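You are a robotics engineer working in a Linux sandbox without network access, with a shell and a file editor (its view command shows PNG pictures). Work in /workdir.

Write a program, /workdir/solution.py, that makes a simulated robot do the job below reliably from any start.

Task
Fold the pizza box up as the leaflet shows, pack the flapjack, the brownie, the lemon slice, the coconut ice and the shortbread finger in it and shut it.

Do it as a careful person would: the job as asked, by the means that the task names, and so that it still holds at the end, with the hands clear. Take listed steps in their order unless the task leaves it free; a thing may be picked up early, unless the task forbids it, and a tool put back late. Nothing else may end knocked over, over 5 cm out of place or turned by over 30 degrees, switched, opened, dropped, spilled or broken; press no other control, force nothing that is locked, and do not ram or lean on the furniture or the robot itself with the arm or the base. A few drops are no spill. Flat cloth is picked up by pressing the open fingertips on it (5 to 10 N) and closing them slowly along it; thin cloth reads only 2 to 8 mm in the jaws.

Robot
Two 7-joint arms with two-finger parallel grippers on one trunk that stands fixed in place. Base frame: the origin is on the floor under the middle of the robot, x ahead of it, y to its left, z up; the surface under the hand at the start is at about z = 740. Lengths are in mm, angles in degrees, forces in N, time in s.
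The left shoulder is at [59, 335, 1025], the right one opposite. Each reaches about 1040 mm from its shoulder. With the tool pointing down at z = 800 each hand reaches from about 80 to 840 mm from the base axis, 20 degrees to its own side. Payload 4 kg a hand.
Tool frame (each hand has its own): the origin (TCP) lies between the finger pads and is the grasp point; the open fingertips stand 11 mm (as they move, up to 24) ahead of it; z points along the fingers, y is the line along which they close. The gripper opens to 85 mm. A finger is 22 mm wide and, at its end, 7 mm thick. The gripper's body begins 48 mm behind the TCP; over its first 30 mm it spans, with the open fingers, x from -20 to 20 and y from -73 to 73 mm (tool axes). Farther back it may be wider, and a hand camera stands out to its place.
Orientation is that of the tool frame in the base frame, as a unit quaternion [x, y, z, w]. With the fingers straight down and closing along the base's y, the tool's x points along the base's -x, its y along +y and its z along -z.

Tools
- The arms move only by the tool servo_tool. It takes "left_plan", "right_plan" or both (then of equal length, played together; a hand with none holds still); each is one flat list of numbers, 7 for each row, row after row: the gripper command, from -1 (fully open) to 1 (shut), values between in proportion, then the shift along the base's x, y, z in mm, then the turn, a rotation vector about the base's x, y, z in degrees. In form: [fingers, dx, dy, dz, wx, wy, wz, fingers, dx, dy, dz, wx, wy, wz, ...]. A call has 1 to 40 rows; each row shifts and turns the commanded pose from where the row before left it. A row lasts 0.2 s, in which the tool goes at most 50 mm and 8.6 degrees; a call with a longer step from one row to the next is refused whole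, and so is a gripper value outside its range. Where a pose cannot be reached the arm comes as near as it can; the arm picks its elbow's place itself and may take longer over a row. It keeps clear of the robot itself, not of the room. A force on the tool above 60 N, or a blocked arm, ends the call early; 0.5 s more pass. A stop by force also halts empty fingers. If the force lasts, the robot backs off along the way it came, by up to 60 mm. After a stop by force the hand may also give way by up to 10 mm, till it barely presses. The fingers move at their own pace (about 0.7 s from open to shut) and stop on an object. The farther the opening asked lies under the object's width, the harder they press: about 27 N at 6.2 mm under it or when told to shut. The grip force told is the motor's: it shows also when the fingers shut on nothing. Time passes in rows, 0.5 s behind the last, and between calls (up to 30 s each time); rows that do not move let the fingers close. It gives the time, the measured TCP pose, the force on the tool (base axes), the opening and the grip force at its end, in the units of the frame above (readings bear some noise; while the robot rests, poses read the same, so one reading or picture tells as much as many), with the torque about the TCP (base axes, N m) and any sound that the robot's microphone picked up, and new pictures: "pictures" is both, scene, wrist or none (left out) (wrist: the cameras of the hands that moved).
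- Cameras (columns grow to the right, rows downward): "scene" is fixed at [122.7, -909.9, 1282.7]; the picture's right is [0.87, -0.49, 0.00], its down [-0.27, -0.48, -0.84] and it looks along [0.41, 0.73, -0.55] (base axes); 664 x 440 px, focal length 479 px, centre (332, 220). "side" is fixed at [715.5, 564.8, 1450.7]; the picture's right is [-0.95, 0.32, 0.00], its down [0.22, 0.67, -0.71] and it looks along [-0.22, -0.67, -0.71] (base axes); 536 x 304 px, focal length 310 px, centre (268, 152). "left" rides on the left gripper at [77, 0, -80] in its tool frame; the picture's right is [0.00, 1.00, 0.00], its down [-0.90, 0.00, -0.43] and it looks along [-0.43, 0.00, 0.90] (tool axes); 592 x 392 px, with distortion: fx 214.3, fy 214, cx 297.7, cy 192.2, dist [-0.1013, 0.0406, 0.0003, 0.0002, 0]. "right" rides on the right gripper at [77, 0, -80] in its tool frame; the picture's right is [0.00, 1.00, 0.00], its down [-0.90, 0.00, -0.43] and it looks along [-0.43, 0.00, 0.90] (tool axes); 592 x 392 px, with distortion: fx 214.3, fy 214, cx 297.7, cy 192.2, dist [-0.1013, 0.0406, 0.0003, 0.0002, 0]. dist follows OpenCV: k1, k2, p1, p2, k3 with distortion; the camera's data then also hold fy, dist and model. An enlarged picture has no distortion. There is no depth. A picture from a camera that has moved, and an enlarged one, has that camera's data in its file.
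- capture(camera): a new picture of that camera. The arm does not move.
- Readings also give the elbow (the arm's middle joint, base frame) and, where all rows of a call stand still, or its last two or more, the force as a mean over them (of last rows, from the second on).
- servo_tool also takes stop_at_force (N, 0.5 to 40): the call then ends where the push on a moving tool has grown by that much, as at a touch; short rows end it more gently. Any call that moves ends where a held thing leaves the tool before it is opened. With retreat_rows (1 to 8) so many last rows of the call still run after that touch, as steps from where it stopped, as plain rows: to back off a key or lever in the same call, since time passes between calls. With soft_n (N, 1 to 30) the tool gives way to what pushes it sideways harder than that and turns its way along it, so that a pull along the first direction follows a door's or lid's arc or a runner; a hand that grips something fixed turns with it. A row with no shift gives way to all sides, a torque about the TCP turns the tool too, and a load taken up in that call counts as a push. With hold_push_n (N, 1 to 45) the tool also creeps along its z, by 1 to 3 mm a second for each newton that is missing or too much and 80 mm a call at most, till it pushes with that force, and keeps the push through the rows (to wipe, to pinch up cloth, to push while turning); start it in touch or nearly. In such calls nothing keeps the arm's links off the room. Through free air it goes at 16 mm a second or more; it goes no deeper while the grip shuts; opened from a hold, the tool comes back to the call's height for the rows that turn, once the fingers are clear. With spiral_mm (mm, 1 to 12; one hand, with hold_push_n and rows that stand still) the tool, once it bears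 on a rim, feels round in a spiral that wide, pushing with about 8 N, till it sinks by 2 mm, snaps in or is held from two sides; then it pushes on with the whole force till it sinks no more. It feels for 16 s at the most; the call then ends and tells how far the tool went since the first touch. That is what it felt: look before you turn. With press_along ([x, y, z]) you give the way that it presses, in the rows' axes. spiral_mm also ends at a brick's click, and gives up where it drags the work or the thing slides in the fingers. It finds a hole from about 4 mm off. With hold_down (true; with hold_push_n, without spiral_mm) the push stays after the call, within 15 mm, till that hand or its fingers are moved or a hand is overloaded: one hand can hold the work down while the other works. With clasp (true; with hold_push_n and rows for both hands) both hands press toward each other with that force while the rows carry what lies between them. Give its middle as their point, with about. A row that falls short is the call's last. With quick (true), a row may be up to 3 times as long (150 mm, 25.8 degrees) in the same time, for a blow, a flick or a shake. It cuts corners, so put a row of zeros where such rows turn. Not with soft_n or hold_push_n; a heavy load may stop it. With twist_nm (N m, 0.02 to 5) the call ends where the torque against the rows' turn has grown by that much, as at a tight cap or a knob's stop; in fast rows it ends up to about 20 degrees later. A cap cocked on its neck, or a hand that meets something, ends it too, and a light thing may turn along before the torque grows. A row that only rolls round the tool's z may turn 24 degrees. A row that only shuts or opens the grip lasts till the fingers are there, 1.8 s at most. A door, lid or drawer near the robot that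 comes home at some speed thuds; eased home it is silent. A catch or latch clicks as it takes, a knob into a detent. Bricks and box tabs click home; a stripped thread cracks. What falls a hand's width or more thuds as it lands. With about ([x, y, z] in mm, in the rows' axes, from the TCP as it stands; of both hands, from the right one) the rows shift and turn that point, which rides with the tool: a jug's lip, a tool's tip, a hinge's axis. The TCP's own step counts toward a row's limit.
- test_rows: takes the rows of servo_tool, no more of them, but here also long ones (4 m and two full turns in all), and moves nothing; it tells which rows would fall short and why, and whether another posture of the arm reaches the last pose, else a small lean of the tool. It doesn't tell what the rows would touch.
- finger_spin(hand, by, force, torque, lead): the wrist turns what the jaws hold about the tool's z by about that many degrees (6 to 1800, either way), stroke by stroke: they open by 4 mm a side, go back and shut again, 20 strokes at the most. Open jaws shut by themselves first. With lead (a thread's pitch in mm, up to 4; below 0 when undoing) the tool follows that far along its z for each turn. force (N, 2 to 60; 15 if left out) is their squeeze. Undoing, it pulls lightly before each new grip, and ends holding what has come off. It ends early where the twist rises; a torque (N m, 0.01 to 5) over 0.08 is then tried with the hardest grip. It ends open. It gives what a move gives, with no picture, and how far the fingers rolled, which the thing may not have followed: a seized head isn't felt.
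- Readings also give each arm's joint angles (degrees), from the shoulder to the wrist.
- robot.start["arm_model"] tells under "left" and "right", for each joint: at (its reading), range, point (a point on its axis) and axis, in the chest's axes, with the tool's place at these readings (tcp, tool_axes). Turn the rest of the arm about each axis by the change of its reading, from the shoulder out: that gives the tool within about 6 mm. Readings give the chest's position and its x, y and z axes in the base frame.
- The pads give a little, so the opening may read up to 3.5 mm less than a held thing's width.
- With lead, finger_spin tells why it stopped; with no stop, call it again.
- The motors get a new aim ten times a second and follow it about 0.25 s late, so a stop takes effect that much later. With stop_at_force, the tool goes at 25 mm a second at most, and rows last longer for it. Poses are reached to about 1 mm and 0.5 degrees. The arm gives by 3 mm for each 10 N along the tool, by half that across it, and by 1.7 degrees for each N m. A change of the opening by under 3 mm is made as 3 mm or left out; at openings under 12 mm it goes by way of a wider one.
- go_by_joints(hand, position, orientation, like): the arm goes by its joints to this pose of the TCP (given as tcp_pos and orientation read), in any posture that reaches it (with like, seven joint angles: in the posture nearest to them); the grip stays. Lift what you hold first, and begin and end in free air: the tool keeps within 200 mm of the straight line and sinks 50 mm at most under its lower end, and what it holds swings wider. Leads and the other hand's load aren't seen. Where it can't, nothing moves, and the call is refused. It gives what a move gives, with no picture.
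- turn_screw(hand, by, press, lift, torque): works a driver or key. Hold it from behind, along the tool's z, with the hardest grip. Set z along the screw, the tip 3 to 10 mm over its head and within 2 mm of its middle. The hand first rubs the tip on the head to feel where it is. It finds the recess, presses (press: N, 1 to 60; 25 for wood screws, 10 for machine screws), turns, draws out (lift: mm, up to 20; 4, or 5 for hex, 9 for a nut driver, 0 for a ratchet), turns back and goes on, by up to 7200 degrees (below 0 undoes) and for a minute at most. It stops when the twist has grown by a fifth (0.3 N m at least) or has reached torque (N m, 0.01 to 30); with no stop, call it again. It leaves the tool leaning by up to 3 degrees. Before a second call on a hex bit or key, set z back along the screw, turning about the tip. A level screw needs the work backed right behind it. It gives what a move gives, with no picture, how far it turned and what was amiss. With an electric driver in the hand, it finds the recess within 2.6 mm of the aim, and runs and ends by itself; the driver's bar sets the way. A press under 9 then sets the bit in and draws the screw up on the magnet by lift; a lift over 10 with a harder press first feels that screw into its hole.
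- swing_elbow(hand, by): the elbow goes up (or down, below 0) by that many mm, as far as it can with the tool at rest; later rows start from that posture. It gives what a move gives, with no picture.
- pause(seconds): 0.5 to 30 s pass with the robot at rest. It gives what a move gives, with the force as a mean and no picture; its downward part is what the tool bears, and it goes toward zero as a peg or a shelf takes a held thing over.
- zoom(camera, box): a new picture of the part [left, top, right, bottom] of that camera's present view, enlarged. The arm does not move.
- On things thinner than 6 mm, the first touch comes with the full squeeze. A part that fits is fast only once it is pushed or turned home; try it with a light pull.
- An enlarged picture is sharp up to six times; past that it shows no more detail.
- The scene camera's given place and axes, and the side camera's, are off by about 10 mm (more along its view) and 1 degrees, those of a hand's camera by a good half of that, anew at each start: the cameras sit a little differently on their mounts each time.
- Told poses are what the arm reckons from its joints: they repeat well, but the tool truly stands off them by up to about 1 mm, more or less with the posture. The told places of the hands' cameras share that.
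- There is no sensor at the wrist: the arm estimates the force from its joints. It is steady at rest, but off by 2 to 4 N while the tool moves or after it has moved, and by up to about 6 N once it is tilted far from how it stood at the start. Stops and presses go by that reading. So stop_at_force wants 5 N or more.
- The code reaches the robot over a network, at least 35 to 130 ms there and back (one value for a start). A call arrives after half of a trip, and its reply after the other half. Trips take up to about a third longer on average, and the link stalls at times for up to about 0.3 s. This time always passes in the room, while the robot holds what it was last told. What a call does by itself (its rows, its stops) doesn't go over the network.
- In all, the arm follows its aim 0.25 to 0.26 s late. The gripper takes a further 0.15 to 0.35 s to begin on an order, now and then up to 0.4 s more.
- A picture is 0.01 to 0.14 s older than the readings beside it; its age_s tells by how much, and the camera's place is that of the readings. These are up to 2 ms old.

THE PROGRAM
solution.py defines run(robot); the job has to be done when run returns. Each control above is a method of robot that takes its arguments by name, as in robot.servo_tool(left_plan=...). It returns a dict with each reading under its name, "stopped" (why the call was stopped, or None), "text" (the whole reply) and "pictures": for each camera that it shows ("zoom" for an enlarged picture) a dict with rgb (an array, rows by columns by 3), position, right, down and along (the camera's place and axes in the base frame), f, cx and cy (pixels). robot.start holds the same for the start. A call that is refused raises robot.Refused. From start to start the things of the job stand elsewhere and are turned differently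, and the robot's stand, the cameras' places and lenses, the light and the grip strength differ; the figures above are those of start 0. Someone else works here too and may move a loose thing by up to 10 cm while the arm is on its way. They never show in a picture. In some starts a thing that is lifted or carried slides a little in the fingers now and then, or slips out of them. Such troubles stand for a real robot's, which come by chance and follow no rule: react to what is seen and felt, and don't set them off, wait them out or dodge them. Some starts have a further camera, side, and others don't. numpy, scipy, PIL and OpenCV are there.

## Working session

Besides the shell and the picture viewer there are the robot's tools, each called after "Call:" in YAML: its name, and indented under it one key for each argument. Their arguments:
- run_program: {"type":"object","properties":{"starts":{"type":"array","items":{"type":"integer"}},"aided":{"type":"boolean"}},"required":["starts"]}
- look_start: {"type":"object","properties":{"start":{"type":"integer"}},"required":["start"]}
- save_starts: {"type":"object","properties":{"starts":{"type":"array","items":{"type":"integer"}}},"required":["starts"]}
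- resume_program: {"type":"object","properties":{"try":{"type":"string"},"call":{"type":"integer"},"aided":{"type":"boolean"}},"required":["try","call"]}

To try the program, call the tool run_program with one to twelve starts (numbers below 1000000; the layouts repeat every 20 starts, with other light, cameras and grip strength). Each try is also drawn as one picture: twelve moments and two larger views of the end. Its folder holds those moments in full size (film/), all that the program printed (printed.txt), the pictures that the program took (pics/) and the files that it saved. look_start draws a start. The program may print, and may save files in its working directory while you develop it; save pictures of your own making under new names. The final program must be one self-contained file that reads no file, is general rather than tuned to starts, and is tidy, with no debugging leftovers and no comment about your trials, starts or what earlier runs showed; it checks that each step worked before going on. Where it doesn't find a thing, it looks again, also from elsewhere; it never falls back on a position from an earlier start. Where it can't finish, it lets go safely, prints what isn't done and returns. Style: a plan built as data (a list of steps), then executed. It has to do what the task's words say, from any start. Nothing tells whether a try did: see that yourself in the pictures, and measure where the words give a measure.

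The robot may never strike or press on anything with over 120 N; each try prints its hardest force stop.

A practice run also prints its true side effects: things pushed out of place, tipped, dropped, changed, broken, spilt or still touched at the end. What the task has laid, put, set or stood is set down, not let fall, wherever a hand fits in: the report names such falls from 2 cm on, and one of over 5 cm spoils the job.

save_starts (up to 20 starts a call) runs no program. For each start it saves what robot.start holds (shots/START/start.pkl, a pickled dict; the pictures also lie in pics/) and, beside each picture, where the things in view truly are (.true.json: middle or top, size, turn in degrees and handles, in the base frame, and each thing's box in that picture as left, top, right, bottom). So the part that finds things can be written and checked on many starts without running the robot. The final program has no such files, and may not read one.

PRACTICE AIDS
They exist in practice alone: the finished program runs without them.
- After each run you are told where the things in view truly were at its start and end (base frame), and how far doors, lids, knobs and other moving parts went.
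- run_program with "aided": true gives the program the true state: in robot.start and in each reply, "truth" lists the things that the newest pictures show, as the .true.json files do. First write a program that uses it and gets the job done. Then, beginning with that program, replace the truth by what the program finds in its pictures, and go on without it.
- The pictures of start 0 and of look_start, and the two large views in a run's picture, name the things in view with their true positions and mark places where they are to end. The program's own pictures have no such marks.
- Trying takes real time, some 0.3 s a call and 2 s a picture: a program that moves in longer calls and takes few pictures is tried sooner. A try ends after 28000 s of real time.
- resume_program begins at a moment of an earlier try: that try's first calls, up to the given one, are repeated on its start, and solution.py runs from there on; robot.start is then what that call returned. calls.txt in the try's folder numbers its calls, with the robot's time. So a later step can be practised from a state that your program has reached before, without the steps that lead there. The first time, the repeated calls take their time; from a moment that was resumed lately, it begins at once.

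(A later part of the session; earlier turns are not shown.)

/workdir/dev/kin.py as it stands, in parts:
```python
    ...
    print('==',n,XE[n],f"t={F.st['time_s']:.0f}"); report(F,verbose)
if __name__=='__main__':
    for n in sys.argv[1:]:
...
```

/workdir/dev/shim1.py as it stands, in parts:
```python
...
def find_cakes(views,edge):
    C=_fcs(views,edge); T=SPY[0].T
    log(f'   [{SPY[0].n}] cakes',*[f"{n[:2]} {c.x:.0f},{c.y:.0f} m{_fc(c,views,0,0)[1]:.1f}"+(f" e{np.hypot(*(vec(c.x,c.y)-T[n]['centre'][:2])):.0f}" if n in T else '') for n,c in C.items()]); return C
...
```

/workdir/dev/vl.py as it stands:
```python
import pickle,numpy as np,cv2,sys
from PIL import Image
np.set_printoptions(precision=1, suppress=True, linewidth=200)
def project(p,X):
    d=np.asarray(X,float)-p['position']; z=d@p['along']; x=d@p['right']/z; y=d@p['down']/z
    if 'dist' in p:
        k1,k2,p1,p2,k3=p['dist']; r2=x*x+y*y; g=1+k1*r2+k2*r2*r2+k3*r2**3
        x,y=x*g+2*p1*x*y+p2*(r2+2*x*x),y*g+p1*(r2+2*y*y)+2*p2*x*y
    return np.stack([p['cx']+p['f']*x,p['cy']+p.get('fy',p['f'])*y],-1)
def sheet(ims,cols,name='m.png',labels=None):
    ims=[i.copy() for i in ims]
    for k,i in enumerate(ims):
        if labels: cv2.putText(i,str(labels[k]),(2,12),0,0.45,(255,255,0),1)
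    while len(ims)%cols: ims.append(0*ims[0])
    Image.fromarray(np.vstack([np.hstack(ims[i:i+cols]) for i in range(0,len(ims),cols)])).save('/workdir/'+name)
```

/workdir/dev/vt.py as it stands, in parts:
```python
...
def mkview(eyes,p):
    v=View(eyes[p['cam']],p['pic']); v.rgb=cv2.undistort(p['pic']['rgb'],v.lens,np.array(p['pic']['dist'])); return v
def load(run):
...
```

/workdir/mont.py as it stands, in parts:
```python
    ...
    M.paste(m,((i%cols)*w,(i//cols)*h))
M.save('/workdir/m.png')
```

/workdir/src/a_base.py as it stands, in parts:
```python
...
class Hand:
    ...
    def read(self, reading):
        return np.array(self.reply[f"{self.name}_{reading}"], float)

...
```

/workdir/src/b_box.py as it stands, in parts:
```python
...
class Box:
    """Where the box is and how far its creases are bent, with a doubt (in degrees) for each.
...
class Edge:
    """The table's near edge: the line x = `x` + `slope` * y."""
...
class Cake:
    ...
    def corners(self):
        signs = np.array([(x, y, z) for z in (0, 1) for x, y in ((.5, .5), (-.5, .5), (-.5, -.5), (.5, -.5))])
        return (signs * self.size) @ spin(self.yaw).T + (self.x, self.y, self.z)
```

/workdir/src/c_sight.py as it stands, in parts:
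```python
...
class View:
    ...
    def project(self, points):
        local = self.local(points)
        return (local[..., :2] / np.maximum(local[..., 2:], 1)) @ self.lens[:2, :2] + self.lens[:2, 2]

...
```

Call:
run_program:
  starts: [5,6,7,8,9,10]
  aided: true

```text
start 5: the program ran to its end; ended at 794 s after 416 calls; force stops 0; side effects: none; picture: runs/067_start5/film.png
truly, at the start (base frame, mm): pizza box middle [439.0, -239.0, 741.0], turned 154.0 degrees; flapjack middle [348.0, 31.0, 749.0], turned 129.0 degrees; pizza box inside top [438.0, -241.0, 743.0], turned 154.0 degrees; brownie middle [430.0, 122.0, 750.0], turned 46.0 degrees; lemon slice middle [412.0, 227.0, 750.0], turned 147.0 degrees; coconut ice middle [311.0, -44.0, 750.0], turned 161.0 degrees; shortbread finger middle [545.0, 178.0, 748.0], turned 103.0 degrees; pizza box left side middle [543.0, -290.0, 741.0], turned to 0.0 degrees (shut 90.0, open 0.0); pizza box front wall middle [492.0, -131.0, 741.0], turned to -0.0 degrees (shut 90.0, open 0.0); pizza box left front ear middle [597.0, -180.0, 741.0], turned to -0.0 degrees (shut 90.0, open 0.0); pizza box wall top middle [505.0, -106.0, 741.0], turned to -0.0 degrees (shut 90.0, open 0.0); pizza box inner wall middle [516.0, -82.0, 741.0], turned to 0.0 degrees (shut 90.0, open 0.0); pizza box right side middle [335.0, -188.0, 741.0], turned to 0.0 degrees (shut 90.0, open 0.0); pizza box back wall middle [386.0, -348.0, 741.0], turned to -0.0 degrees (shut 90.0, open 0.0); pizza box right front ear middle [390.0, -78.0, 741.0], turned to -0.0 degrees (shut 90.0, open 0.0); pizza box left back ear middle [490.0, -398.0, 741.0], turned to 0.0 degrees (shut 90.0, open 0.0)
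truly, at the end (base frame, mm): pizza box middle [456.0, -117.0, 741.0], turned 165.0 degrees; flapjack middle [481.0, -167.0, 752.0], turned 75.0 degrees; pizza box inside top [456.0, -119.0, 743.0], turned 165.0 degrees; brownie middle [409.0, -160.0, 753.0], turned -15.0 degrees; lemon slice middle [500.0, -93.0, 753.0], turned 75.0 degrees; coconut ice middle [435.0, -56.0, 753.0], turned 165.0 degrees; shortbread finger middle [423.0, -106.0, 751.0], turned 165.0 degrees; pizza box wall top middle [481.0, -27.0, 790.0], turned to 80.9 degrees (shut 90.0, open 0.0); pizza box front wall middle [481.0, -23.0, 766.0], turned to 89.5 degrees (shut 90.0, open 0.0); pizza box inner wall middle [480.0, -30.0, 767.0], turned to 98.1 degrees (shut 90.0, open 0.0); pizza box lid flap middle [478.0, -37.0, 767.0], turned to 101.7 degrees (shut 90.0, open 0.0); pizza box right front ear middle [420.0, -11.0, 766.0], turned to 89.6 degrees (shut 90.0, open 0.0); pizza box back wall middle [432.0, -210.0, 766.0], turned to 90.7 degrees (shut 90.0, open 0.0); pizza box right back ear middle [371.0, -187.0, 766.0], turned to 97.3 degrees (shut 90.0, open 0.0); pizza box left front ear middle [541.0, -43.0, 766.0], turned to 89.6 degrees (shut 90.0, open 0.0); pizza box left back ear middle [496.0, -221.0, 766.0], turned to 96.3 degrees (shut 90.0, open 0.0)
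truly, parts that move: pizza box left side turns from 90 (shut) to 0 (open) degrees: 0 at the start, 0 to 145.4 on the way, 89.3 at the end; pizza box front wall turns from 90 (shut) to 0 (open) degrees: -0 at the start, -0 to 92.3 on the way, 89.5 at the end; pizza box left front ear turns from 90 (shut) to 0 (open) degrees: -0 at the start, -26.1 to 147.2 on the way, 89.6 at the end; pizza box wall top turns from 90 (shut) to 0 (open) degrees: -0 at the start, -0 to 98.3 on the way, 80.9 at the end; pizza box inner wall turns from 90 (shut) to 0 (open) degrees: 0 at the start, 0 to 108.7 on the way, 98.1 at the end; pizza box right side turns from 90 (shut) to 0 (open) degrees: 0 at the start, 0 to 146.5 on the way, 89.4 at the end; pizza box back wall turns from 90 (shut) to 0 (open) degrees: -0 at the start, -0.1 to 90.7 on the way, 90.7 at the end; pizza box right front ear turns from 90 (shut) to 0 (open) degrees: -0 at the start, -27.9 to 145.7 on the way, 89.6 at the end
The box is folded, packed and shut.

start 6: the program ran to its end; ended at 166 s after 103 calls; force stops 0; side effects: none; picture: runs/067_start6/film.png
truly, at the start (base frame, mm): pizza box middle [360.0, -161.0, 741.0], turned -163.0 degrees; flapjack middle [434.0, 159.0, 749.0], turned -28.0 degrees; pizza box inside top [361.0, -163.0, 743.0], turned -163.0 degrees; brownie middle [276.0, 90.0, 750.0], turned -93.0 degrees; lemon slice middle [403.0, 247.0, 750.0], turned 40.0 degrees; coconut ice middle [605.0, 200.0, 750.0], turned 29.0 degrees; shortbread finger middle [590.0, 64.0, 748.0], turned 76.0 degrees; box leaflet middle [698.0, -231.0, 873.0], turned -89.0 degrees; pizza box left back ear middle [505.0, -244.0, 741.0], turned to 0.0 degrees (shut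 90.0, open 0.0); pizza box left side middle [471.0, -128.0, 741.0], turned to 0.0 degrees (shut 90.0, open 0.0); pizza box back wall middle [395.0, -277.0, 741.0], turned to -0.0 degrees (shut 90.0, open 0.0); pizza box left lid wing middle [530.0, -361.0, 741.0], turned to 0.0 degrees (shut 90.0, open 0.0); pizza box left front ear middle [436.0, -11.0, 741.0], turned to -0.0 degrees (shut 90.0, open 0.0); pizza box lid middle [427.0, -388.0, 741.0], turned to 0.0 degrees (shut 90.0, open 0.0); pizza box front wall middle [326.0, -45.0, 741.0], turned to -0.0 degrees (shut 90.0, open 0.0); pizza box right back ear middle [284.0, -309.0, 741.0], turned to 0.0 degrees (shut 90.0, open 0.0)
truly, at the end (base frame, mm): pizza box middle [336.0, -289.0, 742.0], turned -178.0 degrees; flapjack middle [434.0, 159.0, 749.0], turned -28.0 degrees; pizza box inside top [336.0, -291.0, 743.0], turned -178.0 degrees; brownie middle [276.0, 90.0, 750.0], turned -93.0 degrees; lemon slice middle [403.0, 247.0, 750.0], turned 40.0 degrees; coconut ice middle [605.0, 200.0, 750.0], turned 29.0 degrees; shortbread finger middle [590.0, 64.0, 748.0], turned 76.0 degrees; pizza box wall top middle [332.0, -141.0, 742.0], turned to -0.0 degrees (shut 90.0, open 0.0); pizza box inner wall middle [331.0, -114.0, 742.0], turned to -0.0 degrees (shut 90.0, open 0.0); pizza box front wall middle [333.0, -168.0, 742.0], turned to 0.0 degrees (shut 90.0, open 0.0); pizza box back wall middle [339.0, -410.0, 742.0], turned to 0.0 degrees (shut 90.0, open 0.0); pizza box lid middle [343.0, -525.0, 742.0], turned to -0.0 degrees (shut 90.0, open 0.0); pizza box right front ear middle [217.0, -170.0, 742.0], turned to 0.0 degrees (shut 90.0, open 0.0); pizza box right lid wing middle [237.0,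 -532.0, 742.0], turned to 0.0 degrees (shut 90.0, open 0.0); pizza box right back ear middle [224.0, -413.0, 742.0], turned to 0.0 degrees (shut 90.0, open 0.0); pizza box left front ear middle [448.0, -163.0, 742.0], turned to 0.0 degrees (shut 90.0, open 0.0)
truly, parts that move: pizza box left back ear turns from 90 (shut) to 0 (open) degrees: 0 at the start, 0 to 0 on the way, 0 at the end; pizza box left side turns from 90 (shut) to 0 (open) degrees: 0 at the start, 0 to 0 on the way, 0 at the end; pizza box back wall turns from 90 (shut) to 0 (open) degrees: -0 at the start, -0 to -0 on the way, 0 at the end; pizza box left lid wing turns from 90 (shut) to 0 (open) degrees: 0 at the start, 0 to 0 on the way, 0 at the end; pizza box left front ear turns from 90 (shut) to 0 (open) degrees: -0 at the start, -0 to -0 on the way, 0 at the end; pizza box lid turns from 90 (shut) to 0 (open) degrees: 0 at the start, 0 to 0 on the way, -0 at the end; pizza box front wall turns from 90 (shut) to 0 (open) degrees: -0 at the start, -0 to -0 on the way, 0 at the end; pizza box right back ear turns from 90 (shut) to 0 (open) degrees: 0 at the start, 0 to 0 on the way, 0 at the end
The left hand could not withdraw: the left hand fell short of its goal.
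Could not raise the right side: the left hand fell short of its goal.
Not done: raise the right side; break the far creases; set the right side upright; raise the left side; set the left side upright; fold the back ears in; fold the front ears in; bring the front panels over the edge; raise the front wall; roll the inner wall down and lock it; bring the lid's wing over the edge; press the back ears home; raise the back wall; fold the left wing; fold the right wing; raise the lid's flap; fold the lid's flap over; slide the box back onto the table; pack the flapjack; pack the brownie; pack the lemon slice; pack the coconut ice; pack the shortbread finger; bring the box between the hands; shut the lid

start 7: the program ran to its end; ended at 757 s after 405 calls; force stops 0; side effects: none; picture: runs/067_start7/film.png
truly, at the start (base frame, mm): pizza box middle [446.0, -195.0, 741.0], turned 170.0 degrees; flapjack middle [397.0, 68.0, 749.0], turned 5.0 degrees; pizza box inside top [446.0, -196.0, 743.0], turned 170.0 degrees; brownie middle [467.0, 136.0, 750.0], turned -30.0 degrees; lemon slice middle [614.0, 44.0, 750.0], turned -147.0 degrees; coconut ice middle [538.0, 210.0, 750.0], turned 53.0 degrees; shortbread finger middle [617.0, 190.0, 748.0], turned -158.0 degrees; pizza box left side middle [560.0, -215.0, 741.0], turned to 0.0 degrees (shut 90.0, open 0.0); pizza box left front ear middle [581.0, -95.0, 741.0], turned to -0.0 degrees (shut 90.0, open 0.0); pizza box front wall middle [467.0, -76.0, 741.0], turned to -0.0 degrees (shut 90.0, open 0.0); pizza box left back ear middle [538.0, -334.0, 741.0], turned to 0.0 degrees (shut 90.0, open 0.0); pizza box back wall middle [424.0, -314.0, 741.0], turned to -0.0 degrees (shut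 90.0, open 0.0); pizza box wall top middle [472.0, -49.0, 741.0], turned to -0.0 degrees (shut 90.0, open 0.0); pizza box right side middle [332.0, -174.0, 741.0], turned to 0.0 degrees (shut 90.0, open 0.0); pizza box inner wall middle [477.0, -22.0, 741.0], turned to 0.0 degrees (shut 90.0, open 0.0); pizza box right front ear middle [354.0, -54.0, 741.0], turned to -0.0 degrees (shut 90.0, open 0.0)
truly, at the end (base frame, mm): pizza box middle [457.0, -114.0, 741.0], turned 164.0 degrees; flapjack middle [481.0, -166.0, 752.0], turned -106.0 degrees; pizza box inside top [457.0, -116.0, 743.0], turned 164.0 degrees; brownie middle [409.0, -156.0, 753.0], turned -106.0 degrees; lemon slice middle [502.0, -90.0, 753.0], turned -106.0 degrees; coconut ice middle [437.0, -53.0, 753.0], turned -16.0 degrees; shortbread finger middle [425.0, -102.0, 751.0], turned -16.0 degrees; pizza box wall top middle [484.0, -25.0, 790.0], turned to 81.6 degrees (shut 90.0, open 0.0); pizza box front wall middle [485.0, -22.0, 766.0], turned to 89.5 degrees (shut 90.0, open 0.0); pizza box inner wall middle [483.0, -28.0, 767.0], turned to 97.5 degrees (shut 90.0, open 0.0); pizza box right front ear middle [424.0, -7.0, 766.0], turned to 89.6 degrees (shut 90.0, open 0.0); pizza box lid flap middle [481.0, -35.0, 766.0], turned to 102.3 degrees (shut 90.0, open 0.0); pizza box back wall middle [430.0, -207.0, 766.0], turned to 90.7 degrees (shut 90.0, open 0.0); pizza box right back ear middle [370.0, -183.0, 766.0], turned to 96.4 degrees (shut 90.0, open 0.0); pizza box left front ear middle [544.0, -42.0, 766.0], turned to 89.6 degrees (shut 90.0, open 0.0); pizza box left back ear middle [494.0, -219.0, 766.0], turned to 96.7 degrees (shut 90.0, open 0.0)
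truly, parts that move: pizza box left side turns from 90 (shut) to 0 (open) degrees: 0 at the start, 0 to 147.1 on the way, 89.5 at the end; pizza box left front ear turns from 90 (shut) to 0 (open) degrees: -0 at the start, -29.7 to 147.6 on the way, 89.6 at the end; pizza box front wall turns from 90 (shut) to 0 (open) degrees: -0 at the start, -0 to 92.4 on the way, 89.5 at the end; pizza box left back ear turns from 90 (shut) to 0 (open) degrees: 0 at the start, -29.6 to 164.4 on the way, 96.7 at the end; pizza box back wall turns from 90 (shut) to 0 (open) degrees: -0 at the start, -0.1 to 90.7 on the way, 90.7 at the end; pizza box wall top turns from 90 (shut) to 0 (open) degrees: -0 at the start, -0 to 98.2 on the way, 81.6 at the end; pizza box right side turns from 90 (shut) to 0 (open) degrees: 0 at the start, 0 to 144.6 on the way, 89.5 at the end; pizza box inner wall turns from 90 (shut) to 0 (open) degrees: 0 at the start, 0 to 108.5 on the way, 97.5 at the end
The box is folded, packed and shut.

start 8: the program ran to its end; ended at 72 s after 55 calls; force stops 0; side effects: none; picture: runs/067_start8/film.png
truly, at the start (base frame, mm): pizza box middle [421.0, -182.0, 741.0], turned -164.0 degrees; flapjack middle [527.0, 49.0, 749.0], turned -15.0 degrees; pizza box inside top [421.0, -184.0, 743.0], turned -164.0 degrees; brownie middle [428.0, 193.0, 750.0], turned -126.0 degrees; lemon slice middle [368.0, 97.0, 750.0], turned -161.0 degrees; coconut ice middle [590.0, 126.0, 750.0], turned 179.0 degrees; shortbread finger middle [660.0, -10.0, 748.0], turned 149.0 degrees; pizza box back wall middle [454.0, -298.0, 741.0], turned to -0.0 degrees (shut 90.0, open 0.0); pizza box left back ear middle [565.0, -266.0, 741.0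], turned to 0.0 degrees (shut 90.0, open 0.0); pizza box left side middle [532.0, -150.0, 741.0], turned to 0.0 degrees (shut 90.0, open 0.0); pizza box left front ear middle [499.0, -33.0, 741.0], turned to -0.0 degrees (shut 90.0, open 0.0); pizza box inner wall middle [373.0, -14.0, 741.0], turned to 0.0 degrees (shut 90.0, open 0.0); pizza box lid middle [486.0, -409.0, 741.0], turned to 0.0 degrees (shut 90.0, open 0.0); pizza box right back ear middle [343.0, -329.0, 741.0], turned to 0.0 degrees (shut 90.0, open 0.0); pizza box left lid wing middle [588.0, -383.0, 741.0], turned to 0.0 degrees (shut 90.0, open 0.0); pizza box wall top middle [380.0, -39.0, 741.0], turned to -0.0 degrees (shut 90.0, open 0.0)
truly, at the end (base frame, mm): pizza box middle [421.0, -182.0, 741.0], turned -164.0 degrees; flapjack middle [527.0, 49.0, 749.0], turned -15.0 degrees; pizza box inside top [421.0, -184.0, 743.0], turned -164.0 degrees; brownie middle [428.0, 193.0, 750.0], turned -126.0 degrees; lemon slice middle [368.0, 97.0, 750.0], turned -161.0 degrees; coconut ice middle [590.0, 126.0, 750.0], turned 179.0 degrees; shortbread finger middle [660.0, -10.0, 748.0], turned 149.0 degrees; pizza box wall top middle [380.0, -39.0, 741.0], turned to -0.0 degrees (shut 90.0, open 0.0); pizza box inner wall middle [373.0, -14.0, 741.0], turned to 0.0 degrees (shut 90.0, open 0.0); pizza box front wall middle [388.0, -66.0, 741.0], turned to -0.0 degrees (shut 90.0, open 0.0); pizza box back wall middle [454.0, -298.0, 741.0], turned to -0.0 degrees (shut 90.0, open 0.0); pizza box lid middle [486.0, -409.0, 741.0], turned to 0.0 degrees (shut 90.0, open 0.0); pizza box right front ear middle [276.0, -96.0, 741.0], turned to -0.0 degrees (shut 90.0, open 0.0); pizza box right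 back ear middle [343.0, -329.0, 741.0], turned to 0.0 degrees (shut 90.0, open 0.0); pizza box right lid wing middle [385.0, -441.0, 741.0], turned to 0.0 degrees (shut 90.0, open 0.0); pizza box left front ear middle [499.0, -33.0, 741.0], turned to -0.0 degrees (shut 90.0, open 0.0)
truly, parts that move: pizza box back wall turns from 90 (shut) to 0 (open) degrees: -0 at the start, -0 to -0 on the way, -0 at the end; pizza box left back ear turns from 90 (shut) to 0 (open) degrees: 0 at the start, 0 to 0 on the way, 0 at the end; pizza box left side turns from 90 (shut) to 0 (open) degrees: 0 at the start, 0 to 0 on the way, 0 at the end; pizza box left front ear turns from 90 (shut) to 0 (open) degrees: -0 at the start, -0 to -0 on the way, -0 at the end; pizza box inner wall turns from 90 (shut) to 0 (open) degrees: 0 at the start, 0 to 0 on the way, 0 at the end; pizza box lid turns from 90 (shut) to 0 (open) degrees: 0 at the start, 0 to 0 on the way, 0 at the end; pizza box right back ear turns from 90 (shut) to 0 (open) degrees: 0 at the start, 0 to 0 on the way, 0 at the end; pizza box left lid wing turns from 90 (shut) to 0 (open) degrees: 0 at the start, 0 to 0 on the way, 0 at the end
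Could not bring the blank to the edge: the cakes leave no room for the box.
Not done: bring the blank to the edge; raise the right side; break the far creases; set the right side upright; raise the left side; set the left side upright; fold the back ears in; fold the front ears in; bring the front panels over the edge; raise the front wall; roll the inner wall down and lock it; bring the lid's wing over the edge; press the back ears home; raise the back wall; fold the left wing; fold the right wing; raise the lid's flap; fold the lid's flap over; slide the box back onto the table; pack the flapjack; pack the brownie; pack the lemon slice; pack the coconut ice; pack the shortbread finger; bring the box between the hands; shut the lid

start 9: the program ran to its end; ended at 592 s after 302 calls; force stops 0; side effects: none; picture: runs/067_start9/film.png
truly, at the start (base frame, mm): pizza box middle [421.0, -173.0, 741.0], turned -168.0 degrees; flapjack middle [320.0, 118.0, 749.0], turned -8.0 degrees; pizza box inside top [421.0, -175.0, 743.0], turned -168.0 degrees; brownie middle [565.0, 41.0, 750.0], turned -113.0 degrees; lemon slice middle [487.0, 129.0, 750.0], turned 140.0 degrees; coconut ice middle [402.0, 112.0, 750.0], turned 44.0 degrees; shortbread finger middle [670.0, 35.0, 748.0], turned 168.0 degrees; pizza box back wall middle [446.0, -291.0, 741.0], turned to -0.0 degrees (shut 90.0, open 0.0); pizza box left back ear middle [559.0, -267.0, 741.0], turned to 0.0 degrees (shut 90.0, open 0.0); pizza box left side middle [534.0, -149.0, 741.0], turned to 0.0 degrees (shut 90.0, open 0.0); pizza box lid middle [470.0, -404.0, 741.0], turned to 0.0 degrees (shut 90.0, open 0.0); pizza box left lid wing middle [574.0, -385.0, 741.0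], turned to 0.0 degrees (shut 90.0, open 0.0); pizza box right back ear middle [333.0, -315.0, 741.0], turned to 0.0 degrees (shut 90.0, open 0.0); pizza box right side middle [308.0, -197.0, 741.0], turned to 0.0 degrees (shut 90.0, open 0.0); pizza box front wall middle [396.0, -55.0, 741.0], turned to -0.0 degrees (shut 90.0, open 0.0); pizza box right lid wing middle [367.0, -429.0, 741.0], turned to 0.0 degrees (shut 90.0, open 0.0)
truly, at the end (base frame, mm): pizza box middle [344.0, -310.0, 741.0], turned 160.0 degrees; flapjack middle [320.0, 118.0, 749.0], turned -8.0 degrees; pizza box inside top [344.0, -312.0, 743.0], turned 160.0 degrees; brownie middle [565.0, 41.0, 750.0], turned -113.0 degrees; lemon slice middle [487.0, 129.0, 750.0], turned 140.0 degrees; coconut ice middle [402.0, 112.0, 750.0], turned 44.0 degrees; shortbread finger middle [670.0, 35.0, 748.0], turned 168.0 degrees; pizza box lid flap middle [234.0, -621.0, 834.0], turned to 0.3 degrees (shut 90.0, open 0.0); pizza box lid middle [269.0, -523.0, 793.0], turned to -1.2 degrees (shut 90.0, open 0.0); pizza box left lid wing middle [367.0, -559.0, 801.0], turned to 21.5 degrees (shut 90.0, open 0.0); pizza box left back ear middle [375.0, -417.0, 766.0], turned to 96.0 degrees (shut 90.0, open 0.0); pizza box right lid wing middle [168.0, -491.0, 794.0], turned to -0.6 degrees (shut 90.0, open 0.0); pizza box back wall middle [305.0, -422.0, 751.0], turned to 22.6 degrees (shut 90.0, open 0.0); pizza box right back ear middle [253.0, -373.0, 766.0], turned to 97.1 degrees (shut 90.0, open 0.0); pizza box left side middle [431.0, -341.0, 766.0], turned to 89.1 degrees (shut 90.0, open 0.0); pizza box right side middle [258.0, -279.0, 766.0], turned to 89.0 degrees (shut 90.0, open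 0.0)
truly, parts that move: pizza box back wall turns from 90 (shut) to 0 (open) degrees: -0 at the start, -0.1 to 22.8 on the way, 22.6 at the end; pizza box left back ear turns from 90 (shut) to 0 (open) degrees: 0 at the start, -27.9 to 163.2 on the way, 96 at the end; pizza box left side turns from 90 (shut) to 0 (open) degrees: 0 at the start, 0 to 146.6 on the way, 89.1 at the end; pizza box lid turns from 90 (shut) to 0 (open) degrees: 0 at the start, -3.1 to 3.6 on the way, -1.2 at the end; pizza box left lid wing turns from 90 (shut) to 0 (open) degrees: 0 at the start, -0.3 to 21.5 on the way, 21.5 at the end; pizza box right back ear turns from 90 (shut) to 0 (open) degrees: 0 at the start, -24.8 to 165.7 on the way, 97.1 at the end; pizza box right side turns from 90 (shut) to 0 (open) degrees: 0 at the start, 0 to 145 on the way, 89 at the end; pizza box front wall turns from 90 (shut) to 0 (open) degrees: -0 at the start, -0 to 92.3 on the way, 89.5 at the end
Could not fold the left wing: it did not come out right.
Not done: fold the left wing; fold the right wing; raise the lid's flap; fold the lid's flap over; slide the box back onto the table; pack the flapjack; pack the brownie; pack the lemon slice; pack the coconut ice; pack the shortbread finger; bring the box between the hands; shut the lid

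start 10: the program ran to its end; ended at 791 s after 436 calls; force stops 0; side effects: none; picture: runs/067_start10/film.png
truly, at the start (base frame, mm): pizza box middle [458.0, -170.0, 741.0], turned 153.0 degrees; flapjack middle [393.0, 170.0, 749.0], turned -43.0 degrees; pizza box inside top [457.0, -172.0, 743.0], turned 153.0 degrees; brownie middle [550.0, 292.0, 750.0], turned -74.0 degrees; lemon slice middle [474.0, 190.0, 750.0], turned -171.0 degrees; coconut ice middle [618.0, 43.0, 750.0], turned -21.0 degrees; shortbread finger middle [614.0, 189.0, 748.0], turned -52.0 degrees; pizza box front wall middle [514.0, -63.0, 741.0], turned to -0.0 degrees (shut 90.0, open 0.0); pizza box wall top middle [526.0, -39.0, 741.0], turned to -0.0 degrees (shut 90.0, open 0.0); pizza box left front ear middle [617.0, -115.0, 741.0], turned to -0.0 degrees (shut 90.0, open 0.0); pizza box inner wall middle [539.0, -15.0, 741.0], turned to 0.0 degrees (shut 90.0, open 0.0); pizza box left side middle [561.0, -224.0, 741.0], turned to 0.0 degrees (shut 90.0, open 0.0); pizza box right front ear middle [412.0, -8.0, 741.0], turned to -0.0 degrees (shut 90.0, open 0.0); pizza box right side middle [355.0, -117.0, 741.0], turned to 0.0 degrees (shut 90.0, open 0.0); pizza box back wall middle [402.0, -277.0, 741.0], turned to -0.0 degrees (shut 90.0, open 0.0); pizza box left back ear middle [505.0, -330.0, 741.0], turned to 0.0 degrees (shut 90.0, open 0.0)
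truly, at the end (base frame, mm): pizza box middle [456.0, -115.0, 741.0], turned 165.0 degrees; flapjack middle [479.0, -164.0, 752.0], turned 75.0 degrees; pizza box inside top [455.0, -116.0, 743.0], turned 165.0 degrees; brownie middle [407.0, -157.0, 753.0], turned -105.0 degrees; lemon slice middle [500.0, -90.0, 753.0], turned 75.0 degrees; coconut ice middle [435.0, -54.0, 753.0], turned -16.0 degrees; shortbread finger middle [422.0, -104.0, 751.0], turned -15.0 degrees; pizza box wall top middle [480.0, -24.0, 790.0], turned to 80.8 degrees (shut 90.0, open 0.0); pizza box front wall middle [481.0, -21.0, 766.0], turned to 89.5 degrees (shut 90.0, open 0.0); pizza box inner wall middle [479.0, -28.0, 767.0], turned to 98.2 degrees (shut 90.0, open 0.0); pizza box right front ear middle [420.0, -8.0, 766.0], turned to 89.6 degrees (shut 90.0, open 0.0); pizza box lid flap middle [477.0, -35.0, 764.0], turned to 102.4 degrees (shut 90.0, open 0.0); pizza box back wall middle [430.0, -207.0, 766.0], turned to 90.7 degrees (shut 90.0, open 0.0); pizza box left front ear middle [540.0, -41.0, 766.0], turned to 89.6 degrees (shut 90.0, open 0.0); pizza box right back ear middle [369.0, -184.0, 766.0], turned to 97.3 degrees (shut 90.0, open 0.0); pizza box lid middle [454.0, -119.0, 787.0], turned to 91.1 degrees (shut 90.0, open 0.0)
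truly, parts that move: pizza box front wall turns from 90 (shut) to 0 (open) degrees: -0 at the start, -0 to 93 on the way, 89.5 at the end; pizza box wall top turns from 90 (shut) to 0 (open) degrees: -0 at the start, -0 to 98.6 on the way, 80.8 at the end; pizza box left front ear turns from 90 (shut) to 0 (open) degrees: -0 at the start, -27.1 to 146.9 on the way, 89.6 at the end; pizza box inner wall turns from 90 (shut) to 0 (open) degrees: 0 at the start, 0 to 108.5 on the way, 98.2 at the end; pizza box left side turns from 90 (shut) to 0 (open) degrees: 0 at the start, 0 to 145.8 on the way, 89.6 at the end; pizza box right front ear turns from 90 (shut) to 0 (open) degrees: -0 at the start, -20.4 to 144.1 on the way, 89.6 at the end; pizza box right side turns from 90 (shut) to 0 (open) degrees: 0 at the start, 0 to 143.4 on the way, 89.6 at the end; pizza box back wall turns from 90 (shut) to 0 (open) degrees: -0 at the start, -0 to 90.7 on the way, 90.7 at the end
The box is folded, packed and shut.
```

```bash
cd /workdir; ./sm.sh $(ls runs | grep ^067)
```

```text
== 067_start10 end 436 790.7 real 1319
  slide the box back onto th | [292] box 325,-292/178.9 d=[-0. 26. -0.] q=442/0.99  BW=17
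  pack the brownie @317 | [332] brow misfit 2.09 d=[ 1.   9.5 -7.5] err=[-2.3  5.4]
  pack the brownie @317 | [358] stop: stopped in row 6 (left hand): the held thing left the tool; the commanded pose is now the
  pack the brownie @317 | [364] stop: stopped in row 4 (left hand): the held thing left the tool; the commanded pose is now the
  pack the coconut ice @380 | [384] stop: stopped in row 5 (left hand): the held thing left the tool; the commanded pose is now the
  pack the coconut ice @380 | [384] grip w 50.8 f 0.0
== 067_start5 end 416 793.7 real 1289
  slide the box back onto th | [310] box 323,-283/179.7 d=[-1. 37. -0.] q=459/0.99  BW=16
  pack the lemon slice @347 | [351] stop: stopped in row 6 (left hand): the held thing left the tool; the commanded pose is now the
  pack the lemon slice @347 | [351] grip w 31.1 f 0.0
== 067_start6 end 103 165.7 real 246
  find the cakes @12 | [18] cakes fl 435,159 m1.0 e1 co 276,90 m1.9 e347 le 404,248 m1.2 e1 br 228,124 m2.4 e59 sh 586,64 m2.1 e4
  raise the right side @48 | [57] left hand : row 2 (row 2: the arm would meet the robot's body; short by 15.0 mm and 0.0 degrees)
  raise the right side @48 | WITHDRAW the left hand fell short of its goal
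  raise the right side @48 | [74] left hand : row 2 (row 2: the arm would meet the robot's body; short by 15.0 mm and 0.0 degrees)
  raise the right side @48 | WITHDRAW the left hand fell short of its goal
  raise the right side @48 | [92] left hand : row 2 (row 2: the arm would meet the robot's body; short by 15.0 mm and 0.0 degrees)
  raise the right side @48 | WITHDRAW the left hand fell short of its goal
  raise the right side @48 | [93] left hand : row 4 (row 4: the arm would meet the other arm; short by 26.0 mm and 0.0 degrees)
  raise the right side @48 | WITHDRAW the left hand fell short of its goal
== 067_start7 end 405 757.0 real 1247
  slide the box back onto th | [279] box 371,-271/179.1 d=[ 1. 21. -0.] q=468/0.99  BW=18
  pack the flapjack @292 | [297] stop: stopped in row 15 (left hand): the held thing left the tool; the commanded pose is now the
  pack the lemon slice @317 | [321] stop: stopped in row 6 (left hand): the held thing left the tool; the commanded pose is now the
  pack the lemon slice @317 | [321] grip w 26.0 f 12.6
  pack the shortbread finger | [346] stop: stopped in row 6 (left hand): the held thing left the tool; the commanded pose is now the
  pack the shortbread finger | [346] grip w 25.5 f 0.0
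  pack the shortbread finger | [362] cakes sh 617,191 m1.4 e0 co 397,-149 m1.2 e3 le 471,-168 m1.6 e3 br 396,-256 m2.0 e4 fl 470,-246 m1.8 e4
== 067_start8 end 55 72.0 real 99
  find the cakes @12 | [18] cakes co 591,127 m0.9 e1 br 430,192 m1.7 e2 fl 528,48 m0.9 e1 le 368,97 m1.2 e1 sh 283,-29 m2.2 e378
  bring the blank to the edg | WITHDRAW the cakes leave no room for the box
  bring the blank to the edg | WITHDRAW the cakes leave no room for the box
  bring the blank to the edg | WITHDRAW the cakes leave no room for the box
  bring the blank to the edg | WITHDRAW the cakes leave no room for the box
  bring the blank to the edg | WITHDRAW the cakes leave no room for the box
  bring the blank to the edg | WITHDRAW the cakes leave no room for the box
  bring the blank to the edg | WITHDRAW the cakes leave no room for the box
== 067_start9 end 302 591.7 real 988
  find the cakes @12 | [18] cakes br 566,40 m1.1 e1 co 402,112 m1.3 e1 fl 320,118 m1.5 e1 le 487,130 m1.2 e1 sh 277,76 m2.3 e396
  fold the left wing @265 | [276] left hand : row 1 (row 1: joint 7 at its end (1 is at the shoulder); short by 0.0 mm and 0.0 degrees)
  fold the left wing @265 | [295] gap 92 links (6, 6) j3 -88.8 -39.2
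  fold the left wing @265 | [296] gap 92 links (6, 6) j3 -88.8 -39.2
  fold the left wing @265 | WITHDRAW it did not come out right
```

```bash
cd /workdir && cat > dev/cv1.py <<'E'
exec(open('/workdir/dev/vt.py').read())
def survey(run,step='find the cakes'):
    D,eyes=load(run); st=[s for k,s in sorted(D['states'].items()) if s['edge']][0]
    ps=[p for p in D['pics'] if p['step']==step]
    return D,eyes,Edge(*st['edge']),Box(**st['box']),ps,[mkview(eyes,p) for p in ps]
def drawc(v,cakes,scale=1):
    im=cv2.resize(v.rgb,None,fx=scale,fy=scale,interpolation=cv2.INTER_CUBIC)
    for c in cakes:
        P=v.project(c.corners()[4:]); cv2.polylines(im,[np.int32(16*((P+.5)*scale-.5))],True,(0,0,255),1,cv2.LINE_AA,4)
        cv2.putText(im,c.name[:2],tuple(np.int32(P.max(0)*scale)),0,0.4,(0,0,255))
    return im
if __name__=='__main__':
    rows=[]
    for run in sys.argv[1:]:
        D,eyes,edge,box,ps,views=survey(run); C=find_cakes(views,edge); print(run,edge,len(views))
        rows.append(np.hstack([drawc(v,C.values()) for v in views[:3]]))
    cv2.imwrite('/workdir/m.png',np.vstack(rows)[...,::-1])
E
python dev/cv1.py 067_start6 067_start8 067_start9 060_start3
```

```text
067_start6 Edge(x=np.float64(218.26965494500956), slope=np.float64(-0.010781249999999985)) 3
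067_start8 Edge(x=np.float64(271.0279746602795), slope=np.float64(-0.0032812499999999877)) 3
067_start9 Edge(x=np.float64(269.76572150829276), slope=np.float64(-0.010781249999999985)) 3
060_start3 Edge(x=np.float64(270.5225531541538), slope=np.float64(-0.00468749999999997)) 3
```

View /workdir/m.png

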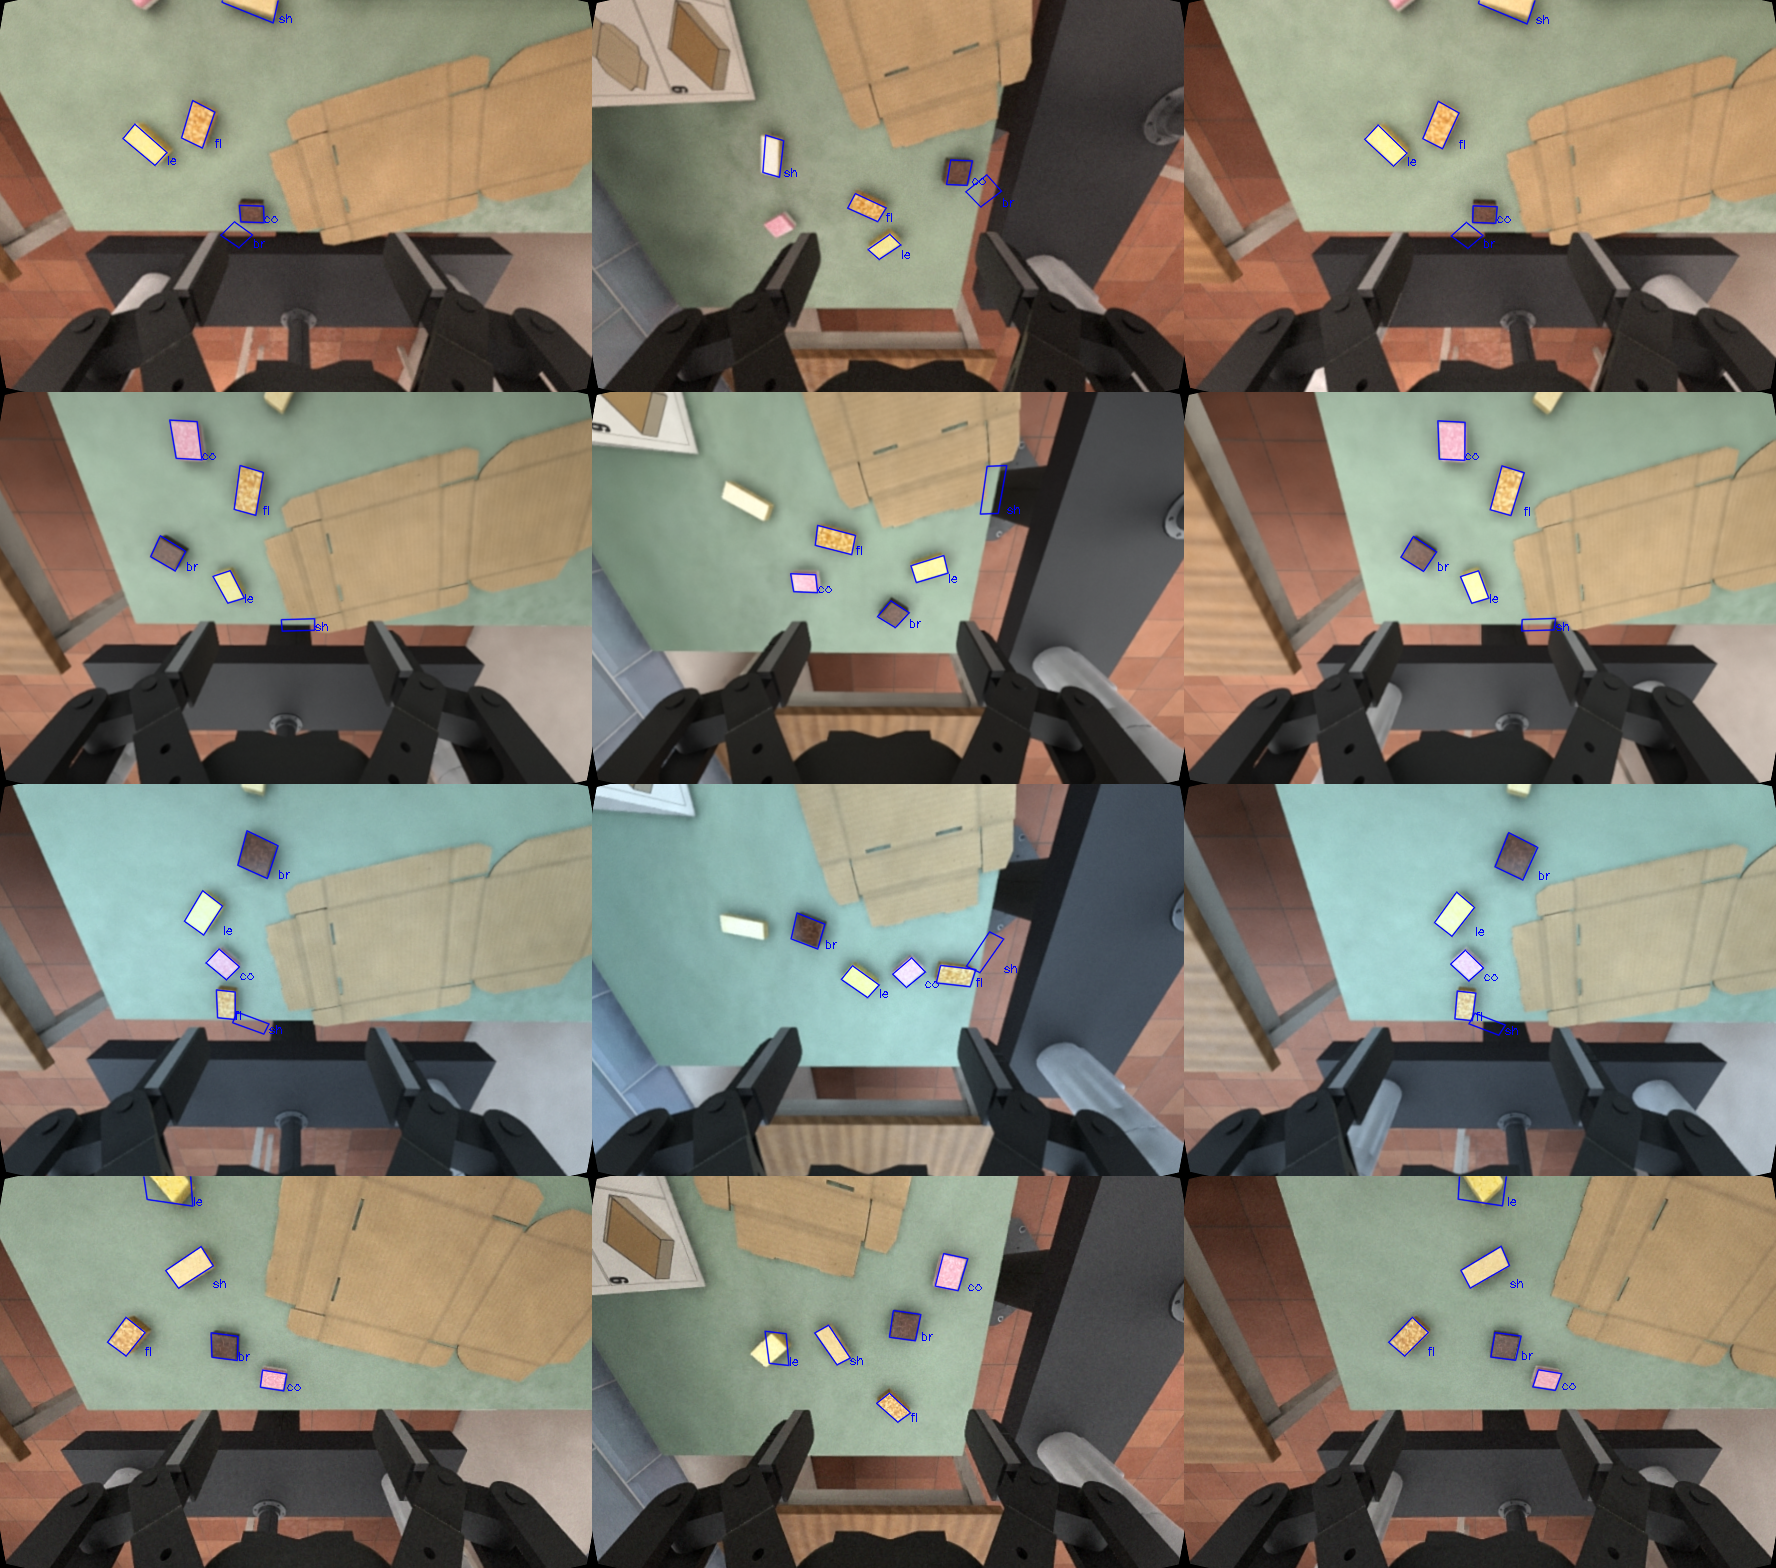

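```bash
cd /workdir && sed -n '/pack the flapjack/,/bring the box bet/p' runs/067_start7/log.txt | cut -c1-140;  sed -n '/pack the brownie/,/pack the lemon/p;/pack the coco/,/pack the short/p' runs/067_start10/log.txt | cut -c1-140; sed -n '/raise the back wall/,$p' runs/067_start9/log.txt | cut -c1-160; sed -n '/raise the right side/,+6p' runs/067_start6/log.txt | cut -c1-160
```

```text
pack the flapjack @292
   [294] flap misfit 0.89 d=[0.2 0.  1.5] err=[-0.5 -1.2]
   [296] grip w 31.7 f 1.4
   [297] stop: stopped in row 15 (left hand): the held thing left the tool; the commanded pose is now the
   [305] flap misfit 1.44 d=[-0.5 -1.5  2. ] err=[-1.6 -1.4]
pack the brownie @305
   [307] brow misfit 1.12 d=[-1.2  0.   1. ] err=[ 0.  -1.8]
   [309] grip w 41.1 f 1.0
   [317] brow misfit 1.75 d=[ 1.  -0.2 -1.2] err=[-0.4 -0.6]
pack the lemon slice @317
   [319] lemo misfit 1.46 d=[-2.5 -0.8  0.2] err=[-2.  -1.2]
   [321] stop: stopped in row 6 (left hand): the held thing left the tool; the commanded pose is now the 
   [321] grip w 26.0 f 12.6
   [322] grip w 31.7 f 0.5
   [330] lemo misfit 1.53 d=[ 1.  -0.2  0. ] err=[ 0.6 -2.1]
pack the coconut ice @330
   [332] coco misfit 0.88 d=[ 0.8 -3.8  2.5] err=[ 0.5 -2.2]
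   [334] grip w 40.3 f 1.5
   [342] coco misfit 0.98 d=[-1.2  0.  -0.5] err=[-0.5 -1.4]
pack the shortbread finger @342
   [344] shor misfit 1.62 d=[ 0.  -0.5  2.2] err=[0. 0.]
   [346] stop: stopped in row 6 (left hand): the held thing left the tool; the commanded pose is now the 
   [346] grip w 25.5 f 0.0
   [347] grip w 25.5 f 0.5
   [362] cakes sh 617,191 m1.4 e0 co 397,-149 m1.2 e3 le 471,-168 m1.6 e3 br 396,-256 m2.0 e4 fl 470,-246 m1.8 e4
   [364] shor misfit 1.42 d=[-0.2  0.   1.2] err=[ 0.  -0.2]
   [366] grip w 25.2 f 1.1
   [374] shor misfit 1.43 d=[ 2.   0.8 -0.2] err=[ 0.7 -0.9]
bring the box between the hands @374
pack the brownie @317
   [319] brow misfit 1.34 d=[-0.8  6.8  2. ] err=[-0.8  4.2]
   [321] grip w 40.9 f 2.7
   [330] brow misfit 1.94 d=[-3.5 -7.8  4.3] err=[-3.3 -4.1]
   [332] brow misfit 2.09 d=[ 1.   9.5 -7.5] err=[-2.3  5.4]
   [334] grip w 41.6 f 1.9
   [342] brow misfit 1.96 d=[ 0.2 -8.2  0. ] err=[ 0.8 -2.8]
   [344] brow misfit 2.18 d=[-3.2  8.  -2.5] err=[-2.4  5.2]
   [346] grip w 41.6 f 1.6
   [354] brow misfit 1.94 d=[-2.5 -7.8  5.5] err=[-2.3 -1.7]
   [356] brow misfit 2.17 d=[-0.5  1.  -7.2] err=[-2.8 -0.7]
   [358] stop: stopped in row 6 (left hand): the held thing left the tool; the commanded pose is now the 
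   [358] grip w 40.9 f 2.6
   [359] grip w 41.3 f 3.0
   [362] box 440,-203/180.3 d=[ 5. -1.  1.] q=318/0.99 
   [364] stop: stopped in row 4 (left hand): the held thing left the tool; the commanded pose is now the 
   [368] brow misfit 2.04 d=[-6.5  3.8  1.8] err=[-4.1  2.2]
pack the lemon slice @368
pack the coconut ice @380
   [382] coco misfit 0.92 d=[ 1.8  0.  -3. ] err=[-0.8  0.2]
   [384] stop: stopped in row 5 (left hand): the held thing left the tool; the commanded pose is now the 
   [384] grip w 50.8 f 0.0
   [385] grip w 41.3 f 0.9
   [393] coco misfit 0.89 d=[0. 0. 1.] err=[-1.3  0.9]
pack the shortbread finger @393
raise the back wall @259
   [265] box 325,-314/180.9 d=[ 0. -0.  0.] q=189/1.00  BW=22
fold the left wing @265
   [271] gap 110 links (6, 6) j3 -75.5 -35.2
   [272] gap 139 links (6, 6) j3 -72.7 -35.2
   [275] gap 138 links (5, 6) j3 -89.0 -35.2
   [276] gap 138 links (5, 6) j3 -88.9 -35.2
   [276] left hand : row 1 (row 1: joint 7 at its end (1 is at the shoulder); short by 0.0 mm and 0.0 degrees)
   [278] box 324,-316/180.8 d=[ 0. -2. -0.] q=209/1.00  B=18
   [281] gap 115 links (6, 6) j3 -88.9 -40.4
   [282] gap 115 links (6, 6) j3 -88.9 -40.4
   [285] box 330,-314/174.4 d=[ 6.  2. -6.] q=215/1.00  LW=25(20)
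   [288] gap 101 links (6, 6) j3 -88.9 -40.0
   [289] gap 101 links (6, 6) j3 -88.9 -40.0
   [292] box 337,-312/167.9 d=[ 7.  2. -7.] q=207/1.00  LW=26(21)
   [294] gap 139 links (6, 6) j3 -88.8 -38.3
   [295] gap 92 links (6, 6) j3 -88.8 -39.2
   [296] gap 92 links (6, 6) j3 -88.8 -39.2
   [297] gap 147 links (6, 6) j3 -88.8 -40.6
   [299] box 345,-310/160.8 d=[ 8.  2. -7.] q=208/0.98  LW=27(22)
   WITHDRAW it did not come out right
end 302 591.7 real 988
raise the right side @48
   [57] left hand : row 2 (row 2: the arm would meet the robot's body; short by 15.0 mm and 0.0 degrees)
   WITHDRAW the left hand fell short of its goal
   [65] box 336,-288/181.5 d=[-0.  0. -0.] q=532/0.98  RS=8
   [74] left hand : row 2 (row 2: the arm would meet the robot's body; short by 15.0 mm and 0.0 degrees)
   WITHDRAW the left hand fell short of its goal
   [82] box 336,-288/181.5 d=[-0.  0. -0.] q=529/0.98  RS=7
```

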